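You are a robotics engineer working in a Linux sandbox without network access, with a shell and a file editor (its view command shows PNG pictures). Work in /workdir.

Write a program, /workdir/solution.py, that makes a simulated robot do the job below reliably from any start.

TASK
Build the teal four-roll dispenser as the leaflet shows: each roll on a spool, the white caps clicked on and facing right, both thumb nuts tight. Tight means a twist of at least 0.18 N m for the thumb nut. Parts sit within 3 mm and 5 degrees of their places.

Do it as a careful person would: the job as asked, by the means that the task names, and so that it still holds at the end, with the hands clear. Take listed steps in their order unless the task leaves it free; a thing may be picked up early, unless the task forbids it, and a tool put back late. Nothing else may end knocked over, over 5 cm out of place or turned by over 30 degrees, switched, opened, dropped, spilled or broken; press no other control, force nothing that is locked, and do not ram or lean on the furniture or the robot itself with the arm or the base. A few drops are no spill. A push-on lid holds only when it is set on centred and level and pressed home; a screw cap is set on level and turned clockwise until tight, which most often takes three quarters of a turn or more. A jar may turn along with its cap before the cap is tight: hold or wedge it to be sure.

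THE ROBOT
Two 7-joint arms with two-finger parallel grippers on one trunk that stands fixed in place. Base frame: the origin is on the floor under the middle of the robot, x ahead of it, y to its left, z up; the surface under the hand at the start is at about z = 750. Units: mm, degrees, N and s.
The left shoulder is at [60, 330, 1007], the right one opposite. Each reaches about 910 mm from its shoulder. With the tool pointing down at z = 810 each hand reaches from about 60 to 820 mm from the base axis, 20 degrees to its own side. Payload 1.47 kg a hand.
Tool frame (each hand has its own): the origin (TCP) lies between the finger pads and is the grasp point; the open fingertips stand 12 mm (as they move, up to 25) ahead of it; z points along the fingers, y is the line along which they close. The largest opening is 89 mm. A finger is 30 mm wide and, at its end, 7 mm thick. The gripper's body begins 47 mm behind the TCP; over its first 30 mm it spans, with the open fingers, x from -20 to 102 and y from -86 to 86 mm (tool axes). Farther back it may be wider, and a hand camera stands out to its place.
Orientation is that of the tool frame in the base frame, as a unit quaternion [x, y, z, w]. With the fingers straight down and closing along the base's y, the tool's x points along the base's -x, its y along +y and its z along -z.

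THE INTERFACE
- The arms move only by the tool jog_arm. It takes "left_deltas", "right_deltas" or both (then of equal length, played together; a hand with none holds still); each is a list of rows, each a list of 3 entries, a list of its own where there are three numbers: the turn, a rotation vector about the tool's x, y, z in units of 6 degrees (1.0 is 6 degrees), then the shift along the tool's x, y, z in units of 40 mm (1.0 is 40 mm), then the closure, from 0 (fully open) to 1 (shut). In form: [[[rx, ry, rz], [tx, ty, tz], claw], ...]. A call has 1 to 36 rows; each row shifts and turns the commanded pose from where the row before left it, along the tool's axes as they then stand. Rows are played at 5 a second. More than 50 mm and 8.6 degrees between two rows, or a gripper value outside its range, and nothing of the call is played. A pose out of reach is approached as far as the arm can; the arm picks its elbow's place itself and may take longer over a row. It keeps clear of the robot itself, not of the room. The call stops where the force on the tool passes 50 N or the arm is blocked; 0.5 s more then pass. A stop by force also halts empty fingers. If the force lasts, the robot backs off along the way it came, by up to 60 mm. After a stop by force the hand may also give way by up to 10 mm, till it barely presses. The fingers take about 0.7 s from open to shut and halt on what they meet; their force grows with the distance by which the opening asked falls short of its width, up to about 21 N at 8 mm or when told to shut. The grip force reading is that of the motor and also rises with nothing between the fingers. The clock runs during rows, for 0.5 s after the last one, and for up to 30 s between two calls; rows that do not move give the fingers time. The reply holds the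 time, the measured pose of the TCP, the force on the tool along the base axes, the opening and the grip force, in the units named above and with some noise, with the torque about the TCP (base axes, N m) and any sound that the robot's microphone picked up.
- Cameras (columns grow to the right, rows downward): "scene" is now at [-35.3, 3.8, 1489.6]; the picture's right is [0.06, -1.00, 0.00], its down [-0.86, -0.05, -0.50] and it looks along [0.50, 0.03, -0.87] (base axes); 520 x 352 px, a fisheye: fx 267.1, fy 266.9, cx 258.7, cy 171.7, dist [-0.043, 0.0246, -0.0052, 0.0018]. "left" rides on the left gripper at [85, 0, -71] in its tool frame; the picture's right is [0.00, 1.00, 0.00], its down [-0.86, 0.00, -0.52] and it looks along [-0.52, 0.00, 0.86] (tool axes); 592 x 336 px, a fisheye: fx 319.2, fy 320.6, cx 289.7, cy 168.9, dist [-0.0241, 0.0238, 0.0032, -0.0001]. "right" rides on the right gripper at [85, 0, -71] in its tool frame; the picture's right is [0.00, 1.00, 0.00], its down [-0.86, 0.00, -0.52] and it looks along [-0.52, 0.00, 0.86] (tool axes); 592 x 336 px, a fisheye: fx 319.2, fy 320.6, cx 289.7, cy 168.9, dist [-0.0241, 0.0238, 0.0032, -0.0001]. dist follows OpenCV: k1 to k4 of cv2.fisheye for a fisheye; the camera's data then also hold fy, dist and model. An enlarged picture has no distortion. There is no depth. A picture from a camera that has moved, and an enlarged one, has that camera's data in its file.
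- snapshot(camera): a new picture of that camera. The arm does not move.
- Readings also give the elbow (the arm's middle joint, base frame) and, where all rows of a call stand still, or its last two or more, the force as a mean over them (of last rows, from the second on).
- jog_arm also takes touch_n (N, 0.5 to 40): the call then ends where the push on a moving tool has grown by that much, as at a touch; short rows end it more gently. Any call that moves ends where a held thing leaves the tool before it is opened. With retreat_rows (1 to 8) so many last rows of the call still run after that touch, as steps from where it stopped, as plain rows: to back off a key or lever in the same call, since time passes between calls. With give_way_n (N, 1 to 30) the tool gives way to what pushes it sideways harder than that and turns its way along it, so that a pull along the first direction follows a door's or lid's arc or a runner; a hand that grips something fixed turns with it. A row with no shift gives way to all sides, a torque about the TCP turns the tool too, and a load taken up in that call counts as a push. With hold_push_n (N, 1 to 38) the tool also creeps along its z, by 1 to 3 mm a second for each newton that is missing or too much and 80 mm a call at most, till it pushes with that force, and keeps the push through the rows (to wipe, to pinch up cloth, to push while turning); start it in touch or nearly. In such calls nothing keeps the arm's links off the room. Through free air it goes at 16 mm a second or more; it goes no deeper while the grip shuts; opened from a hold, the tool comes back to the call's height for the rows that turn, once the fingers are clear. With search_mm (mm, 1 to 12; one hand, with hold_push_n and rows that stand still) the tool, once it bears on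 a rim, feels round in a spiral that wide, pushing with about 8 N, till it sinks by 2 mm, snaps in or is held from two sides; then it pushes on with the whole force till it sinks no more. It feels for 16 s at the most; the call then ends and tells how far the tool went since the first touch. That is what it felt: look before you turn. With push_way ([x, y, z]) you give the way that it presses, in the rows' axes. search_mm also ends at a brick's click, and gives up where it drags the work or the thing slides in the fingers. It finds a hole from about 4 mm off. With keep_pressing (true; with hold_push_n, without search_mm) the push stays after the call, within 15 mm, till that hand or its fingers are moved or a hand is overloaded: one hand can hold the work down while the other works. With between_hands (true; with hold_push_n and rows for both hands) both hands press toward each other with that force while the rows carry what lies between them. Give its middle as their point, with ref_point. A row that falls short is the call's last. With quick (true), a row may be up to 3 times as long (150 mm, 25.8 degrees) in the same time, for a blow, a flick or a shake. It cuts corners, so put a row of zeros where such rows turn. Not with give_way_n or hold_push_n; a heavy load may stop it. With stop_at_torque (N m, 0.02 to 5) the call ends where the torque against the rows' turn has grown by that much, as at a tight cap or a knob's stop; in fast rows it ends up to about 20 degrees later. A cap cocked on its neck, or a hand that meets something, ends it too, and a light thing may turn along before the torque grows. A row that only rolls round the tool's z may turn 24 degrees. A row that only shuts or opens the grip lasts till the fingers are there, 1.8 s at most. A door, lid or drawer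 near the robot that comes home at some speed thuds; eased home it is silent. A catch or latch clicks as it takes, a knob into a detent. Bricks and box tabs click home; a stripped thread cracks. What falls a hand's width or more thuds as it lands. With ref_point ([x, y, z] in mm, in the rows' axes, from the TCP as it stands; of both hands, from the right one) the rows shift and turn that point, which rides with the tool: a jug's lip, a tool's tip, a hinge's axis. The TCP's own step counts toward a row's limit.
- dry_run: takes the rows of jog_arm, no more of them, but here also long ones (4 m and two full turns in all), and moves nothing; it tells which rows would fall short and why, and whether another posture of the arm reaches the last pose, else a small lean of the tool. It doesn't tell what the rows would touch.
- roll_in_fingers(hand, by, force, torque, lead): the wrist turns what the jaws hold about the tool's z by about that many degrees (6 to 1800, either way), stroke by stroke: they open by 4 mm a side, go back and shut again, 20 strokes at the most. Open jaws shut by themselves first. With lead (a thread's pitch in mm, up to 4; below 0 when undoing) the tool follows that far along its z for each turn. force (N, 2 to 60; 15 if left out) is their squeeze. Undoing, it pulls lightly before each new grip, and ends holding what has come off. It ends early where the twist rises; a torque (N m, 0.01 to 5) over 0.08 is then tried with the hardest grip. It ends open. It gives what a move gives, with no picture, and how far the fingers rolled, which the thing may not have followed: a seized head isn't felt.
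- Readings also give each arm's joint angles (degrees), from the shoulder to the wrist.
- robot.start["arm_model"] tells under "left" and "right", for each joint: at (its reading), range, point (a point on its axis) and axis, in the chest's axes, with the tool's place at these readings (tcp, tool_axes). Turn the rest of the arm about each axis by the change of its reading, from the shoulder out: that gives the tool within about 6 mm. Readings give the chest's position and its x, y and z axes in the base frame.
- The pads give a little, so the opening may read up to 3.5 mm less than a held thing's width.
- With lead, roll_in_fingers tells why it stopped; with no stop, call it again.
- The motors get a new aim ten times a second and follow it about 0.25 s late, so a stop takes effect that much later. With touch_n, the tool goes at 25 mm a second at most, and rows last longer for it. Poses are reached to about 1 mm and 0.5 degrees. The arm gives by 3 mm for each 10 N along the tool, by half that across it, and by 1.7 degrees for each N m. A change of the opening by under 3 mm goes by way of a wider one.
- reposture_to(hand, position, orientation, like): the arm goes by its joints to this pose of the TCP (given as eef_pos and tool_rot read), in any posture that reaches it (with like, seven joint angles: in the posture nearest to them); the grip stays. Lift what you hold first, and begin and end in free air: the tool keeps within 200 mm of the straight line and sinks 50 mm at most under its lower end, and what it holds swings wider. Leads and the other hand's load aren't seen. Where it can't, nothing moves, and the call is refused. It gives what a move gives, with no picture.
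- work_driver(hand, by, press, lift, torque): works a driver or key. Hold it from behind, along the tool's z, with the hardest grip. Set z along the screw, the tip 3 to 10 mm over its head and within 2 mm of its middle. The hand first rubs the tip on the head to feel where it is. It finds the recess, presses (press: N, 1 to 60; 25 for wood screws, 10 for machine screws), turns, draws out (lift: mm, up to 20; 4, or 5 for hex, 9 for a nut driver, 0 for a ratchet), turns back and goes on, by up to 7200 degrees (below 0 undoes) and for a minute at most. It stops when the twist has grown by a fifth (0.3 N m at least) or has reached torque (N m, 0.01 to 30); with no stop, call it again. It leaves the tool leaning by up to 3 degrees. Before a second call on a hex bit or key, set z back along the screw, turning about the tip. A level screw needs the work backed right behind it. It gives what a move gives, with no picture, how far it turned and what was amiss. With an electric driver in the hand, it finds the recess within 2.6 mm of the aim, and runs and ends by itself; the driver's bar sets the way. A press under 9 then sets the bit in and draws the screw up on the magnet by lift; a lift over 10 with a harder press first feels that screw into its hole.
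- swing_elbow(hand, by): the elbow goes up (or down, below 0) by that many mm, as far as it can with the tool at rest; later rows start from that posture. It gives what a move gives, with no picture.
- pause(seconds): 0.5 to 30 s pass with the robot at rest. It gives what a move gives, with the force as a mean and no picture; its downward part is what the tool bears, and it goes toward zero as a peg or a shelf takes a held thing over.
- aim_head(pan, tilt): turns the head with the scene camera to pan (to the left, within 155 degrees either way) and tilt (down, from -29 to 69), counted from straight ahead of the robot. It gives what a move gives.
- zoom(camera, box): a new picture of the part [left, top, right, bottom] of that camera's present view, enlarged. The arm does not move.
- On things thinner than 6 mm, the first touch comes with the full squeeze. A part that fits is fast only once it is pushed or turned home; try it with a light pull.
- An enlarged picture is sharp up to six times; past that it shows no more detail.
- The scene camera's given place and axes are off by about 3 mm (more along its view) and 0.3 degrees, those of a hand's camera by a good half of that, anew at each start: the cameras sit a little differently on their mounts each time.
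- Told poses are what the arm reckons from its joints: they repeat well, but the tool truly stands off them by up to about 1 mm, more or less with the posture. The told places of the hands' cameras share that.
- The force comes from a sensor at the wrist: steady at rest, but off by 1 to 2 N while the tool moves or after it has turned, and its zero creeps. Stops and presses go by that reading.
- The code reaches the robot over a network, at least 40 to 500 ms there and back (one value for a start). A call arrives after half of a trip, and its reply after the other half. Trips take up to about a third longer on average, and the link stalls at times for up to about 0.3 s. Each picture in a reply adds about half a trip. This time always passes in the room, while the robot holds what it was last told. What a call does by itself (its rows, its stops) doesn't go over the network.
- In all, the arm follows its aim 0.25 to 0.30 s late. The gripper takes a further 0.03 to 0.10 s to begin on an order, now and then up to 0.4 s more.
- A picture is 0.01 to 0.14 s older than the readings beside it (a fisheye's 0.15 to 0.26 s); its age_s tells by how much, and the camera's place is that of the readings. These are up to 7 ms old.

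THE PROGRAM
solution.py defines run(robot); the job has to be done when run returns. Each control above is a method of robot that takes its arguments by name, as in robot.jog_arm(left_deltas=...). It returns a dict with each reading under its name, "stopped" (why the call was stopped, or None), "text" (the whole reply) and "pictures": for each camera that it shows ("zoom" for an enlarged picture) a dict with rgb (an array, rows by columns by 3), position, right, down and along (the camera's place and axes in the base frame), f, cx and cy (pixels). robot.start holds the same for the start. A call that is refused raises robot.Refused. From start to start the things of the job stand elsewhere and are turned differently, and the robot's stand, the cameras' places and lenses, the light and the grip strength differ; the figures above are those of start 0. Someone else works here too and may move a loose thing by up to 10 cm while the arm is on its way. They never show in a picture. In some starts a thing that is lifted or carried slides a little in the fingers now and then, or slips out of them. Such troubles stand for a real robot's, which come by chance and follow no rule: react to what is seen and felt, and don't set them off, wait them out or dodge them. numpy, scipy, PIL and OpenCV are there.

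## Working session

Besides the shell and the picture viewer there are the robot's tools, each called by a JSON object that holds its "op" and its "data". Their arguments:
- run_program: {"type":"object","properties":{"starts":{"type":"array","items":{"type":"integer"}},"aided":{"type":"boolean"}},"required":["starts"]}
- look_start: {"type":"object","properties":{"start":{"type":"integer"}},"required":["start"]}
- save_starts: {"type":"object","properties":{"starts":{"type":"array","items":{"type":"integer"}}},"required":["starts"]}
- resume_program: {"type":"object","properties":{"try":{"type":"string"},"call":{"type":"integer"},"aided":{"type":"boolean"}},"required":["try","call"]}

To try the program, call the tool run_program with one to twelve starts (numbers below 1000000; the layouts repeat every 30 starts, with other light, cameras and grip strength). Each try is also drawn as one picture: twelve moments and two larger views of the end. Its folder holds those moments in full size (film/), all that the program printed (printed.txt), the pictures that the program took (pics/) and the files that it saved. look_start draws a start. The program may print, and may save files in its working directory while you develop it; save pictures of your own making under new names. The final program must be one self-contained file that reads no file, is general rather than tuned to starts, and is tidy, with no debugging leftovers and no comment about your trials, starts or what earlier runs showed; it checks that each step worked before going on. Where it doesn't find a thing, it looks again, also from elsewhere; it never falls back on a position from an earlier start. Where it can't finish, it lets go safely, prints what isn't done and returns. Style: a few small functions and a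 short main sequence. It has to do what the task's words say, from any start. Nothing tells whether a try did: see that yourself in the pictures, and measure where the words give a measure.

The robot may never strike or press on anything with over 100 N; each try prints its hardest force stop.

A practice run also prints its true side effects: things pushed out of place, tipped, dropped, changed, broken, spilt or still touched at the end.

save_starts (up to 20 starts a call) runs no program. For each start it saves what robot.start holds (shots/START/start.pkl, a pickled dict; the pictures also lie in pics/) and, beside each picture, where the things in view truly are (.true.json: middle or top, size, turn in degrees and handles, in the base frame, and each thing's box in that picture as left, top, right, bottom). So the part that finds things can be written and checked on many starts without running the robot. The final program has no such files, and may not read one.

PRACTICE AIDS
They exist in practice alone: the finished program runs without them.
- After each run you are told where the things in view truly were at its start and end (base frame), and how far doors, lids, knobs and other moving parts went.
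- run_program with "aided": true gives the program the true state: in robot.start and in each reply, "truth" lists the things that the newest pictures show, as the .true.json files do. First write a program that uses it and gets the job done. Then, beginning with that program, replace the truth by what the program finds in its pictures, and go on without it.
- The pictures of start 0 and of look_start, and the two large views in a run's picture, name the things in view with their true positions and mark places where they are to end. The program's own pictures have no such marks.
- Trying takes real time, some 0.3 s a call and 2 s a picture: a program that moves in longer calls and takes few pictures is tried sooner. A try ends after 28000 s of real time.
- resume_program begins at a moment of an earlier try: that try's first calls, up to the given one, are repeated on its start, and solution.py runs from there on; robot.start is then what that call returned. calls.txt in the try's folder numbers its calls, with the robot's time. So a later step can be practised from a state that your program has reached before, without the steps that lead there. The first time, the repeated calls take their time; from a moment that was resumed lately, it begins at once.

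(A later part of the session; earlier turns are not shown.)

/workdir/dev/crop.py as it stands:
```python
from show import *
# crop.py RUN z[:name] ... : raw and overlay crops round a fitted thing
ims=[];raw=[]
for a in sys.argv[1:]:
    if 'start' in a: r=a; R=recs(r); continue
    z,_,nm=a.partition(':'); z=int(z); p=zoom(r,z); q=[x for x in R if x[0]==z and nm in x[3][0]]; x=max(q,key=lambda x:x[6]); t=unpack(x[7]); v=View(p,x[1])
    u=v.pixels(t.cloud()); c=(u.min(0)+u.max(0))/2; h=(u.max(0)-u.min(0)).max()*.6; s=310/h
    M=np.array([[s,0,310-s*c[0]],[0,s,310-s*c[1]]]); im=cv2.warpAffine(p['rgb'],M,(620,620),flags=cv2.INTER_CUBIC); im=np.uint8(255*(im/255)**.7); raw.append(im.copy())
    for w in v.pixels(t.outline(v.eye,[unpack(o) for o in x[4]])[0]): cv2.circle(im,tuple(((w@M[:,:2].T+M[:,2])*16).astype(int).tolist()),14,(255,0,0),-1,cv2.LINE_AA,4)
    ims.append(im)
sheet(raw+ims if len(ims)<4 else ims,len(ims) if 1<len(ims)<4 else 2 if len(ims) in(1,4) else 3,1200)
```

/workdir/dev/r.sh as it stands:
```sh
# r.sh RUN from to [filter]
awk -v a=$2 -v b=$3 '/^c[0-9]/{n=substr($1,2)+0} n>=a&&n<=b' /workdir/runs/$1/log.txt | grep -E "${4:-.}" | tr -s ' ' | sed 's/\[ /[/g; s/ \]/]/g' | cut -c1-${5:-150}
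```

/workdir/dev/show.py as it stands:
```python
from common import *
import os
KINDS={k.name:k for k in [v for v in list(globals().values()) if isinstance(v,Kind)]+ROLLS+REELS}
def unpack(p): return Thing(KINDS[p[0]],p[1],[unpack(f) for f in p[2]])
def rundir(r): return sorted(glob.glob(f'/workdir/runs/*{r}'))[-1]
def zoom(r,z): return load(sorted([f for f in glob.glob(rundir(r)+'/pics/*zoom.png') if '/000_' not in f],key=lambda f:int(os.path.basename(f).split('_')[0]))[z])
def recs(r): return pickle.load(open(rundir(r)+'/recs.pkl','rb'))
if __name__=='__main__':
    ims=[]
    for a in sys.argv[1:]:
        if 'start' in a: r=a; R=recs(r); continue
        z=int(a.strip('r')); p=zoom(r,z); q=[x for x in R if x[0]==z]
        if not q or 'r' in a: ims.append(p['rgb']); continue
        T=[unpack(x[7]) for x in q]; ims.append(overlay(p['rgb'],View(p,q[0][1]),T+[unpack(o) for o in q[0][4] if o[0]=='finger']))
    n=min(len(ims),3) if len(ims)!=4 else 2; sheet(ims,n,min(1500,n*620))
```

```bash
cd /workdir && sh dev/r.sh 033_start8 101 190 "see|plan|jog_|weak|:" 150 | head -40; python dev/show.py 033_start8 15 16 17 18 20 22
```

```text
c101 z14 plan 17.9 left support [664.4 -122.8 800.2] z [0.3 -0. -1.] cam [1. -0. 0.3] w 46 RESCUE
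c109 z15 see support 0.73/0.88 [679. -122.5 785.] t0.0 moved [0.7 0.3 -0.] ERR [1. -0.5 -0.] t0
c109 z15 plan 18.1 right support [709.4 -119.4 807.8] z [0. 0. -1.] cam [1. 0. 0.] w 46 RESCUE
c113 z16 see support 0.41/0.74 [696.4 -121.2 789.8] t0.4 moved [-4.2 -1.7 0.2] ERR [-1.6 -0.2 -3.2] t0
c113 z16 plan 18.6 right support [696.3 -121.2 801.9] z [0. 0. -1.] cam [1. -0. 0.] w 46 RESCUE
c115 z16 jog_ touch_n=8 [696.6 -121.3 802.2] F [-0.2 0.2 0.1] w 58.0
support: it tipped over in the fingers
c124 z16 jog_ touch_n=4 [394.5 -108.9 797.5] F [0.2 0. 0.1] w 53.5
c132 z17 weak support 0.10 [679. -122.5 785.]
c132 z17 plan 24.9 right support [680.4 -120.2 820.9] z [-0.1 -0. -1.] cam [0.1 1. -0.] w 14 
c140 z18 see support 0.32/0.18 [692.1 -118.3 793.4] t29.4 moved [14.3 2.3 -5.6] ERR [2.1 2.7 8.4] t29
support: the support is not where it was expected
c146 z19 weak support 0.30 [677.8 -120.6 799.]
c146 z19 plan 28.3 right support [680.4 -120.2 820.9] z [-0.1 -0. -1.] cam [0.1 1. -0.] w 14 
c153 z20 see support 0.33/0.22 [692. -118. 793.8] t29.3 moved [14.1 2.5 -5.3] ERR [2. 3. 8.8] t29
support: the support is not where it was expected
c159 z21 weak support 0.31 [677.8 -120.6 799.]
c159 z21 plan 24.6 right support [680.4 -120.2 820.9] z [-0.1 -0. -1.] cam [0.1 1. -0.] w 14 
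c166 z22 see support 0.36/0.24 [691.9 -117.6 794.3] t29.1 moved [14.1 3. -4.8] ERR [1.9 3.4 9.3] t29
support: the support is not where it was expected
c172 z23 weak support 0.32 [677.8 -120.6 799.]
c172 z23 plan 30.2 right support [680.4 -120.2 820.9] z [-0.1 -0. -1.] cam [-0.1 -1. 0.] w 14 
c179 z24 see support 0.35/0.22 [689.7 -126.3 789.4] t30.2 moved [11.9 -5.7 -9.6] ERR [-0.3 -5.3 4.4] t29
support: the support is not where it was expected
c185 z25 weak support 0.28 [677.8 -120.6 799.]
c185 z25 plan 26.1 right support [688.5 -120.3 820.5] z [-0. -0. -1.] cam [-0. -1. 0.] w 14 
```

View /workdir/pics/m.png

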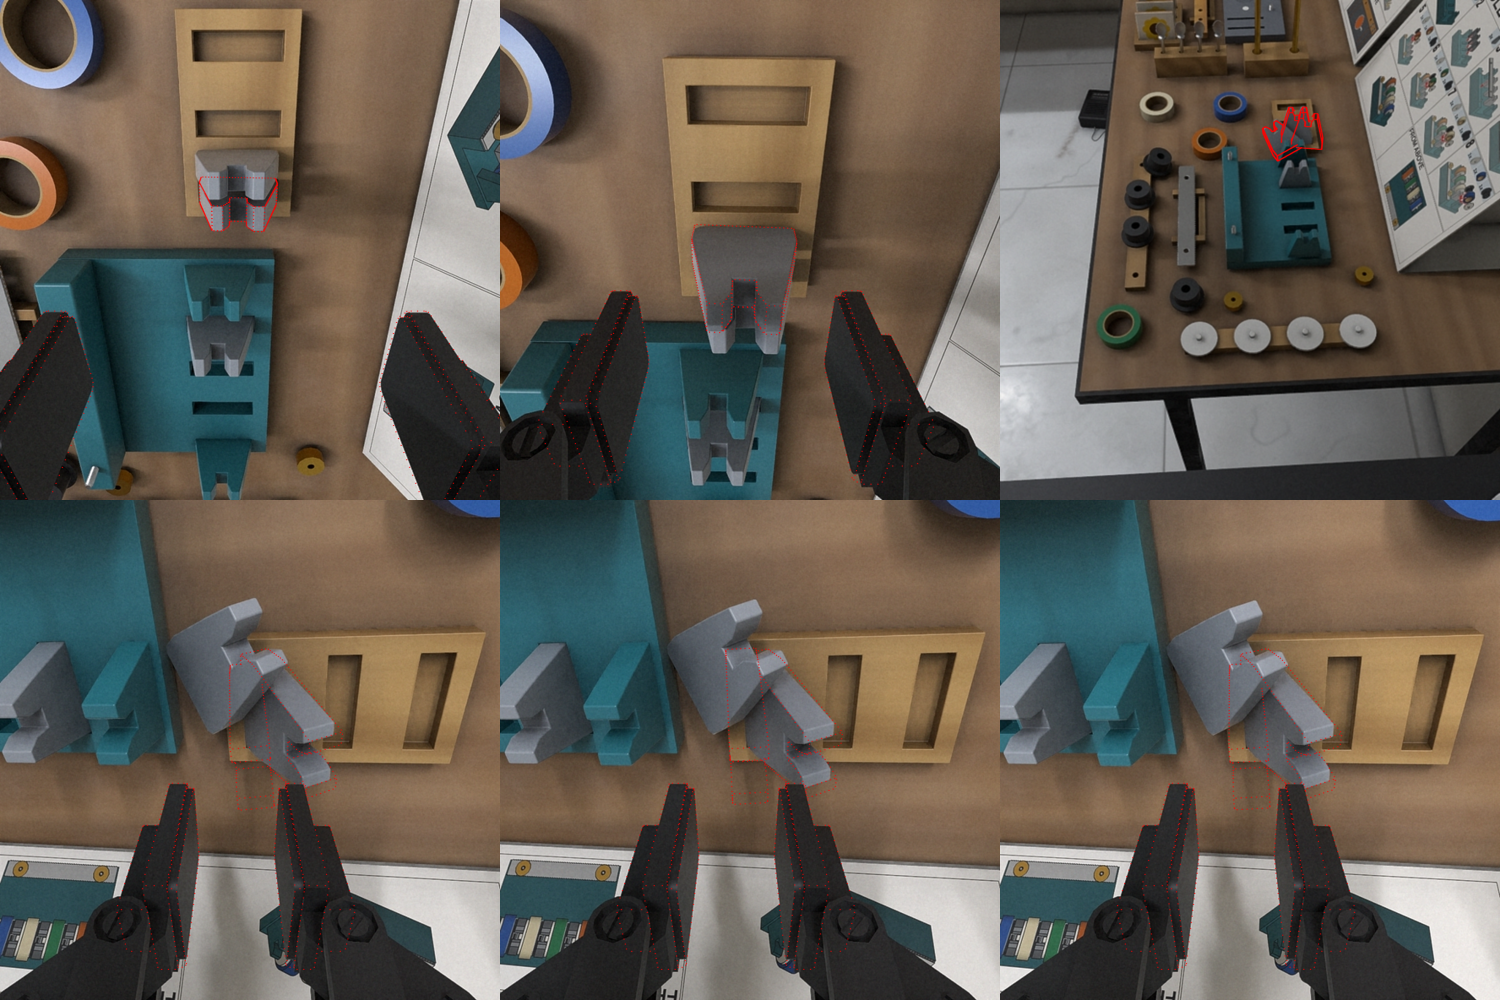

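```bash
cd /workdir && sh dev/r.sh 033_start8 511 560 "see|plan|jog_|weak|:" 150 | head -14; echo; sh dev/r.sh 033_start26 476 655 "see|jog_|weak|:|target" 130 | head -50; python dev/crop.py 033_start8 72:nut 73:nut 75:nut
```

```text
c511 z71 weak support 0.33 [687.5 -120.4 798.6]
c511 z71 plan 20.9 left thumb nut [382.7 -4.2 779.6] z [-0. 0. -1.] cam [-1. -0.3 0.] w 24.5 
c518 z72 see thumb nut 0.86/0.89 [381.3 -4.4 759.6] t0.6 moved [-1.4 -0.4 -0.1] 
c518 z72 plan 19.0 left thumb nut [381. -4.4 779.5] z [0. 0. -1.] cam [-1. 0.2 -0.] w 24.5 
c520 z72 jog_ touch_n=8 [381.3 -3.8 780.3] F [-0.2 -0.2 0.3] w 36.0
c528 z73 see thumb nut 0.88 [604.7 -9.1 854.2] t0.2 moved [-0.3 -0. 0.6] 
c528 z73 see base 0.63 [535.5 -109.3 749.9] t0.1 moved [0.1 -0.1 -0.1] 
c530 z73 jog_ touch_n=4 [605.6 -8.9 845.2] F [-0.1 0.1 0.2] w 25.6 row 11: touch
c534 z74 see base 0.66/0.60 [535.6 -109.1 749.8] t0.1 moved [0. 0.2 -0.] 
c534 z74 see thumb nut 0.88 [605.8 -8.9 823.3] t1.2 moved [0.4 0.2 4.6] 
c536 z75 see base 0.68/0.60 [535.5 -109.1 749.8] t0.1 moved [-0. 0.1 -0.] 
c536 z75 see thumb nut 0.88 [605.1 -8.8 824.5] t1.1 moved [-0.7 0.1 1.1] 
c541 z76 weak support 0.32 [687.5 -120.4 798.6]
c541 z76 plan 39.9 left thumb nut [576.6 -38.4 802.1] z [0. 0.4 -0.9] cam [-0. 0.9 0.4] w 24.5 

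c476 z54 weak base 0.34 [536.1 -208.5 749.8]
c484 z55 see thumb nut 0.30/0.57 [465.9 -159.6 775.9] t2.2 moved [-0.4 1.3 -0.1] 
c486 z55 jog_ touch_n=8 [465.6 -160.2 796.1] F [0. -0.1 0.2] w 36.4
c493 z56 see thumb nut 0.54 [465.7 -111.4 853.4] t1.3 moved [-0.5 -2.1 -1.] 
c493 z56 see base 0.68 [535.4 -209.2 749.6] t0.0 moved [-0.7 -0.7 -0.1] 
c493 z56 target [465.3 -107.9 840.]
c495 z56 jog_ touch_n=4 [465.8 -107.3 839.3] F [-0.1 0.1 -0.5] w 24.0
c499 z57 see base 0.70/0.60 [535.6 -209.1 749.3] t0.1 moved [0.2 0.1 -0.3] 
c499 z57 see thumb nut 0.55 [465.2 -110.8 816.2] t2.7 moved [0.2 -1.3 -2.5] 
c501 z58 see base 0.71/0.60 [535.5 -209. 749.2] t0.1 moved [-0.1 0. -0.1] 
c501 z58 see thumb nut 0.57 [465.2 -110.3 814.8] t0.4 moved [0.1 0.6 -1.4] 
thumb nut: it does not sit right
c506 z59 weak base 0.39 [535.5 -209. 749.2]
c513 z60 see thumb nut 0.72/0.72/0.72 [465.5 -109.6 813.6] t0.6 moved [0.3 0.7 -1.2] 
c516 z61 see thumb nut 0.65/0.72/0.68 [465.8 -109.7 813.] t0.2 moved [0.3 -0.1 -0.5] 
c518 z62 see base 0.67/0.60 [535.9 -210.2 749.] t0.1 moved [0.4 -1.1 -0.2] 
c518 z62 see thumb nut 0.74 [465.7 -109.7 813.] t0.5 moved [-0.1 0. -0.] 
c520 z62 jog_ touch_n=8 [466.2 -109.9 833.2] F [0.1 -0.1 0.] w 36.4
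c527 z63 see thumb nut 0.58 [464.8 -110.6 853.6] t0.6 moved [-1.2 0.6 0.3] 
c527 z63 see base 0.60 [535.6 -210. 749.] t0.1 moved [-0.3 0.2 -0.1] 
c527 z63 target [467. -111.1 838.6]
c529 z63 jog_ touch_n=4 [467. -110.8 844.6] F [-0.2 0.3 0.1] w 24.0 row 12: touch
c533 z64 see base 0.66/0.60 [535.8 -210. 748.9] t0.2 moved [0.2 0. -0.1] 
c533 z64 see thumb nut 0.67 [466. -109.6 814.5] t0.7 moved [0.6 0.5 -3.4] 
thumb nut: it does not sit right
c538 z65 weak base 0.40 [535.8 -210. 748.9]
c545 z66 see thumb nut 0.72/0.75/0.73 [465.2 -108.7 813.2] t0.8 moved [-0.8 0.9 -1.3] 
c547 z67 see base 0.53/0.60 [535.8 -210. 748.9] t0.2 moved [0. 0. 0.] 
c547 z67 see thumb nut 0.75 [465.4 -108.8 812.8] t1.0 moved [0.2 -0.1 -0.5] 
c549 z67 jog_ touch_n=8 [464.9 -109. 833.4] F [-0.1 0.1 -0.1] w 36.4
c556 z68 see thumb nut 0.69 [466.8 -109.7 854.2] t0.8 moved [0.5 0.3 0.8] 
c556 z68 see base 0.64 [536.3 -209.2 749.1] t0.2 moved [0.5 0.8 0.2] 
c556 z68 target [466.2 -109.4 838.5]
c558 z68 jog_ touch_n=4 [466.5 -109.9 844.9] F [0.1 0.1 0.4] w 26.0 row 13: touch
c562 z69 see base 0.69/0.60 [536.1 -209.5 749.2] t0.2 moved [-0.2 -0.3 0.1] 
c562 z69 see thumb nut 0.56 [468.5 -111.8 818.3] t6.5 moved [2.3 -2.4 0.3] 
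thumb nut: it does not sit right
c567 z70 weak base 0.39 [536.1 -209.5 749.2]
c567 z70 weak thumb nut 0.42 [468.5 -111.8 818.3]
c573 z71 see thumb nut 0.46/0.48/0.51 [469.6 -110. 817.] t7.0 moved [1.1 1.8 -1.3] 
c576 z72 see thumb nut 0.32/0.34/0.32 [467.8 -110.8 817.1] t5.8 moved [-1.8 -0.8 0.1] 
thumb nut: the thumb nut is not where it was expected
c581 z73 weak base 0.41 [536.1 -209.5 749.2]
c587 z74 see thumb nut 0.41/0.29/0.29 [469.5 -111.6 821.2] t40.1 moved [-0. -1.6 4.2] 
c591 z75 see thumb nut 0.82/0.88/0.54 [469.3 -111.5 820.5] t42.2 moved [-0.2 0.1 -0.7] 
c593 z76 see base 0.69/0.60 [535.8 -209.6 749.1] t0.2 moved [-0.3 -0.1 -0.] 
c593 z76 see thumb nut 0.88 [469. -111.4 820.3] t42.9 moved [-0.3 0.1 -0.2] 
c595 z76 jog_ touch_n=8 [476.8 -115.9 843.9] F [0.1 -0.1 0.] w 36.0
c604 z77 see thumb nut 0.80 [465.8 -110.1 853.6] t3.9 moved [-0.2 -0.2 0.1] 
c604 z77 see base 0.63 [536.4 -210. 749.2] t0.2 moved [0.6 -0.3 0.] 
```

View /workdir/pics/m.png

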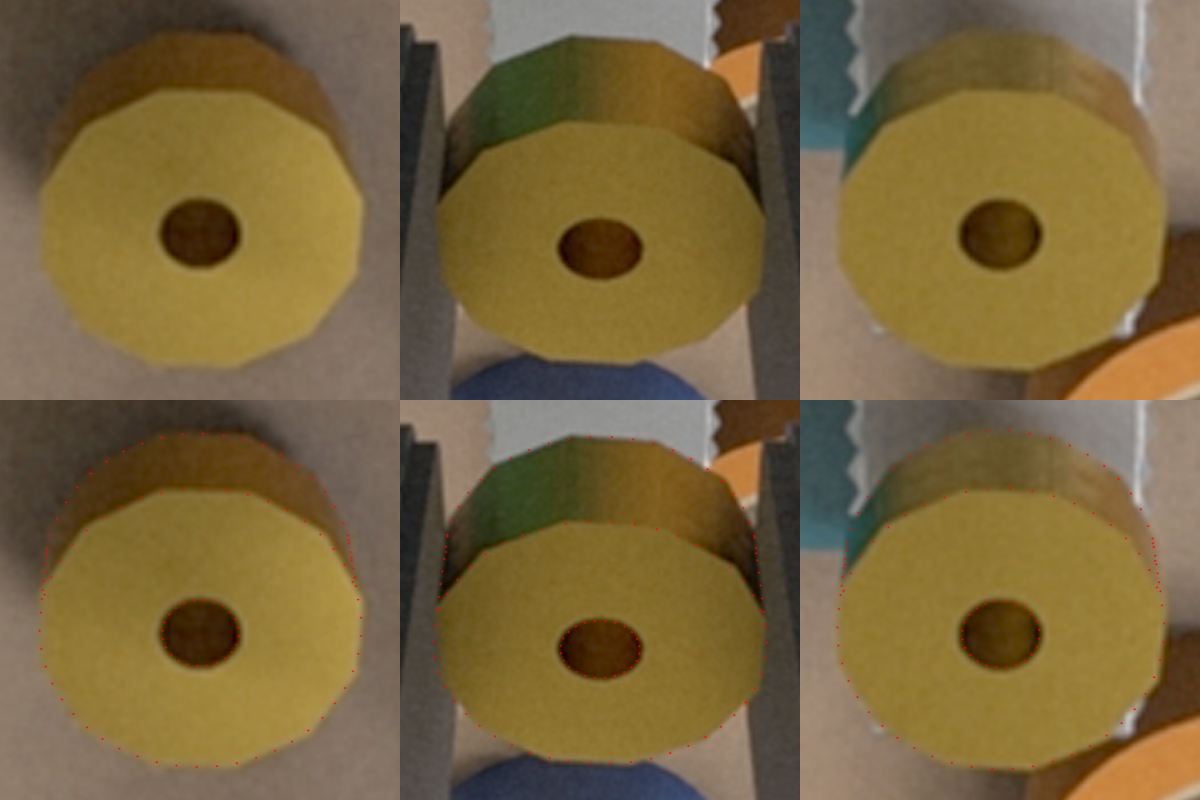

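```bash
cd /workdir && sh dev/r.sh 033_start8 541 600 "see|plan|jog_|:" 150 | head -14; python dev/crop.py 033_start26 55:nut 60:nut 033_start8 77:nut
```

```text
c541 z76 plan 39.9 left thumb nut [576.6 -38.4 802.1] z [0. 0.4 -0.9] cam [-0. 0.9 0.4] w 24.5 
c547 z77 see thumb nut 0.93/0.89 [574. -36.7 779.5] t1.1 moved [-2.8 1.1 1.3] 
c547 z77 plan 67.8 left thumb nut [572.1 -45. 802.7] z [0.1 0.6 -0.8] cam [0.2 0.8 0.6] w 24.5 
c549 z77 jog_ touch_n=8 [572.4 -44.5 824.7] F [-0.1 -0.3 0.1] w 36.4 row 5: touch
thumb nut: the fingers met something on their way down
c556 z78 plan 51.0 right thumb nut [574.4 -45.2 802.7] z [-0. 0.6 -0.8] cam [-0. 0.8 0.6] w 24.5 
c564 z79 see thumb nut 0.94/0.96 [574. -37.9 780.6] t2.4 moved [-0. -1.2 1.1] 
c564 z79 plan 44.1 right thumb nut [574.6 -45.9 804.1] z [-0. 0.6 -0.8] cam [-0. 0.8 0.6] w 24.5 
c566 z79 jog_ touch_n=8 [575.6 -47.1 818.9] F [-0.9 -2. 1.1] w 36.4 row 7: touch
thumb nut: the fingers met something on their way down
c574 z80 plan 47.7 right thumb nut [574.6 -45.9 804.1] z [-0. 0.6 -0.8] cam [-0. 0.8 0.6] w 24.5 
c582 z81 see thumb nut 0.95/0.95 [574. -37.4 781.1] t2.3 moved [-0. 0.5 0.4] 
c582 z81 plan 46.9 right thumb nut [574.7 -45.4 804.5] z [-0. 0.6 -0.8] cam [-0. 0.8 0.6] w 24.5 
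c584 z81 jog_ touch_n=8 [575.2 -46.3 820.1] F [-0.6 -2.2 1.] w 36.4 row 7: touch
```

View /workdir/pics/m.png

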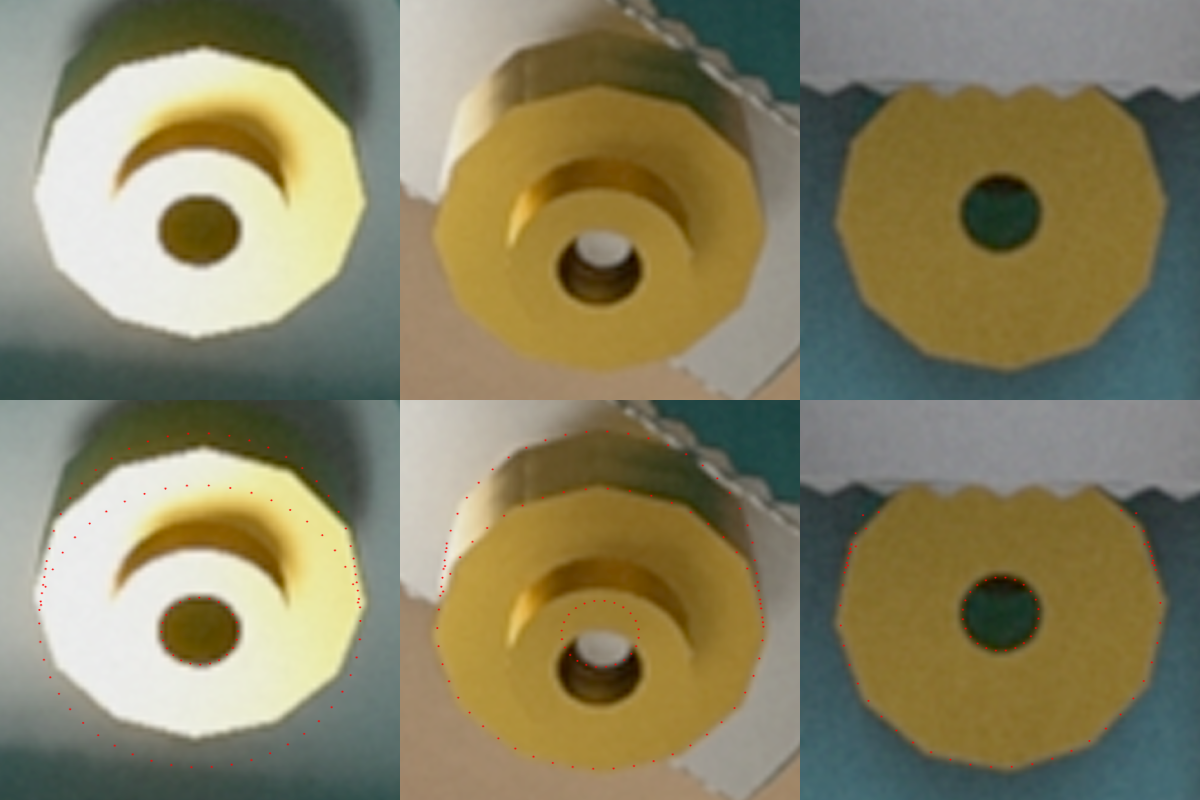

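```bash
cd /workdir && grep -h -B1 -A3 "left the tool" runs/029*/log.txt | grep -vE "weak|plan|^--" | tr -s ' ' | cut -c1-140 | head -30; cat runs/029*/log.txt runs/032*/log.txt | grep weak | awk '{print $4,$5,$6}' | sed 's/\[.*//' | sort | awk '{k=$1; if(!(k in m)||1) a[k]=a[k]" "$NF} END{for(k in a) print k":"a[k]}' | cut -c1-200; sh dev/r.sh 033_start26 223 264 "see|jog_" 130
```

```text
c136 z20 jog_ touch_n=8 [459.5 72.6 779.6] F [-0.3 -0.3 0. ] w 36.0
c139 z20 repo [461.2 72.2 806.4] F [1.5 0.1 1.6] w 0.0 stopped: the held thing left the tool SHORT of [459.4 72.4 864.3]
tear plate: it slipped out of the fingers
c145 z21 SEEK tear plate 0.86 [477.6 71.6 764.5] t6 ERR [-0.4 -0.4 1.5] t7
c409 z61 repo [576.5 135.2 893.6] F [ 0. -0.2 -0.1] w 46.8 heard: thud
c410 z61 repo [576.9 136.9 891.9] F [0.4 0.2 0.1] w 0.0 stopped: the held thing left the tool SHORT of [563.4 54. 892. ] POSTURE [8.4, 58.7,
green reel: it slipped out of the fingers
c414 z62 SEEK green reel 0.38 [551.1 166.5 774.8] t13 ERR [-4.9 -1.5 4.8] t17
c540 z80 jog_ touch_n=8 [723.3 94.2 775.8] F [ 0.1 -0.3 0. ] w 70.4
c545 z80 repo [587.9 118.2 831.5] F [-0.3 -0.7 0.2] w 0.0 stopped: the held thing left the tool SHORT of [574.3 119.6 830.8]
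cream roll: it slipped out of the fingers
c551 z81 SEEK cream roll 0.78 [655.1 82.4 759.4] t1 ERR [0.1 0.4 0.4] t0
c218 z32 jog_ touch_n=8 [339.7 -2.8 781.2] F [-0.3 0.2 -0.1] w 35.9
c222 z32 repo [428.5 -78.1 856.7] F [ 0.5 -1.1 1. ] w 0.0 stopped: the held thing left the tool SHORT of [ 465.8 -107.7 879.4]
thumb nut: it slipped out of the fingers
c227 z33 SEEK thumb nut 0.79 [405.9 -53.4 759.7] t1 
orange: 0.04
cap: 0.30
base: 0.35 0.35 0.36 0.36 0.36 0.36 0.36 0.36 0.36 0.36 0.36 0.37 0.37 0.37 0.37 0.37 0.37 0.37 0.37 0.37 0.37 0.37 0.37 0.37 0.37 0.38 0.38 0.38 0.39 0.39 0.39 0.39 0.39 0.39 0.40 0.40 0.40 0.40 0.40
thumb: 0.01
spool: 0.04 0.19
support: 0.41 0.42
c231 z29 see support 0.74/0.39 [717.4 -100.9 768.9] t67.9 moved [-10.2 3.8 12.1] ERR [1.4 2.1 2.9] t70
c244 z30 see support 0.82/0.79 [716.3 -102.9 762.4] t86.9 moved [-1.1 -2. -6.6] ERR [0.3 0.1 -3.6] t70
c246 z30 jog_ touch_n=8 [716.7 -92.7 781.3] F [0.1 -0.2 0.] w 58.0
c255 z30 jog_ touch_n=4 [396.1 -48.5 792.4] F [0. 0.3 0.9] w 45.2
```

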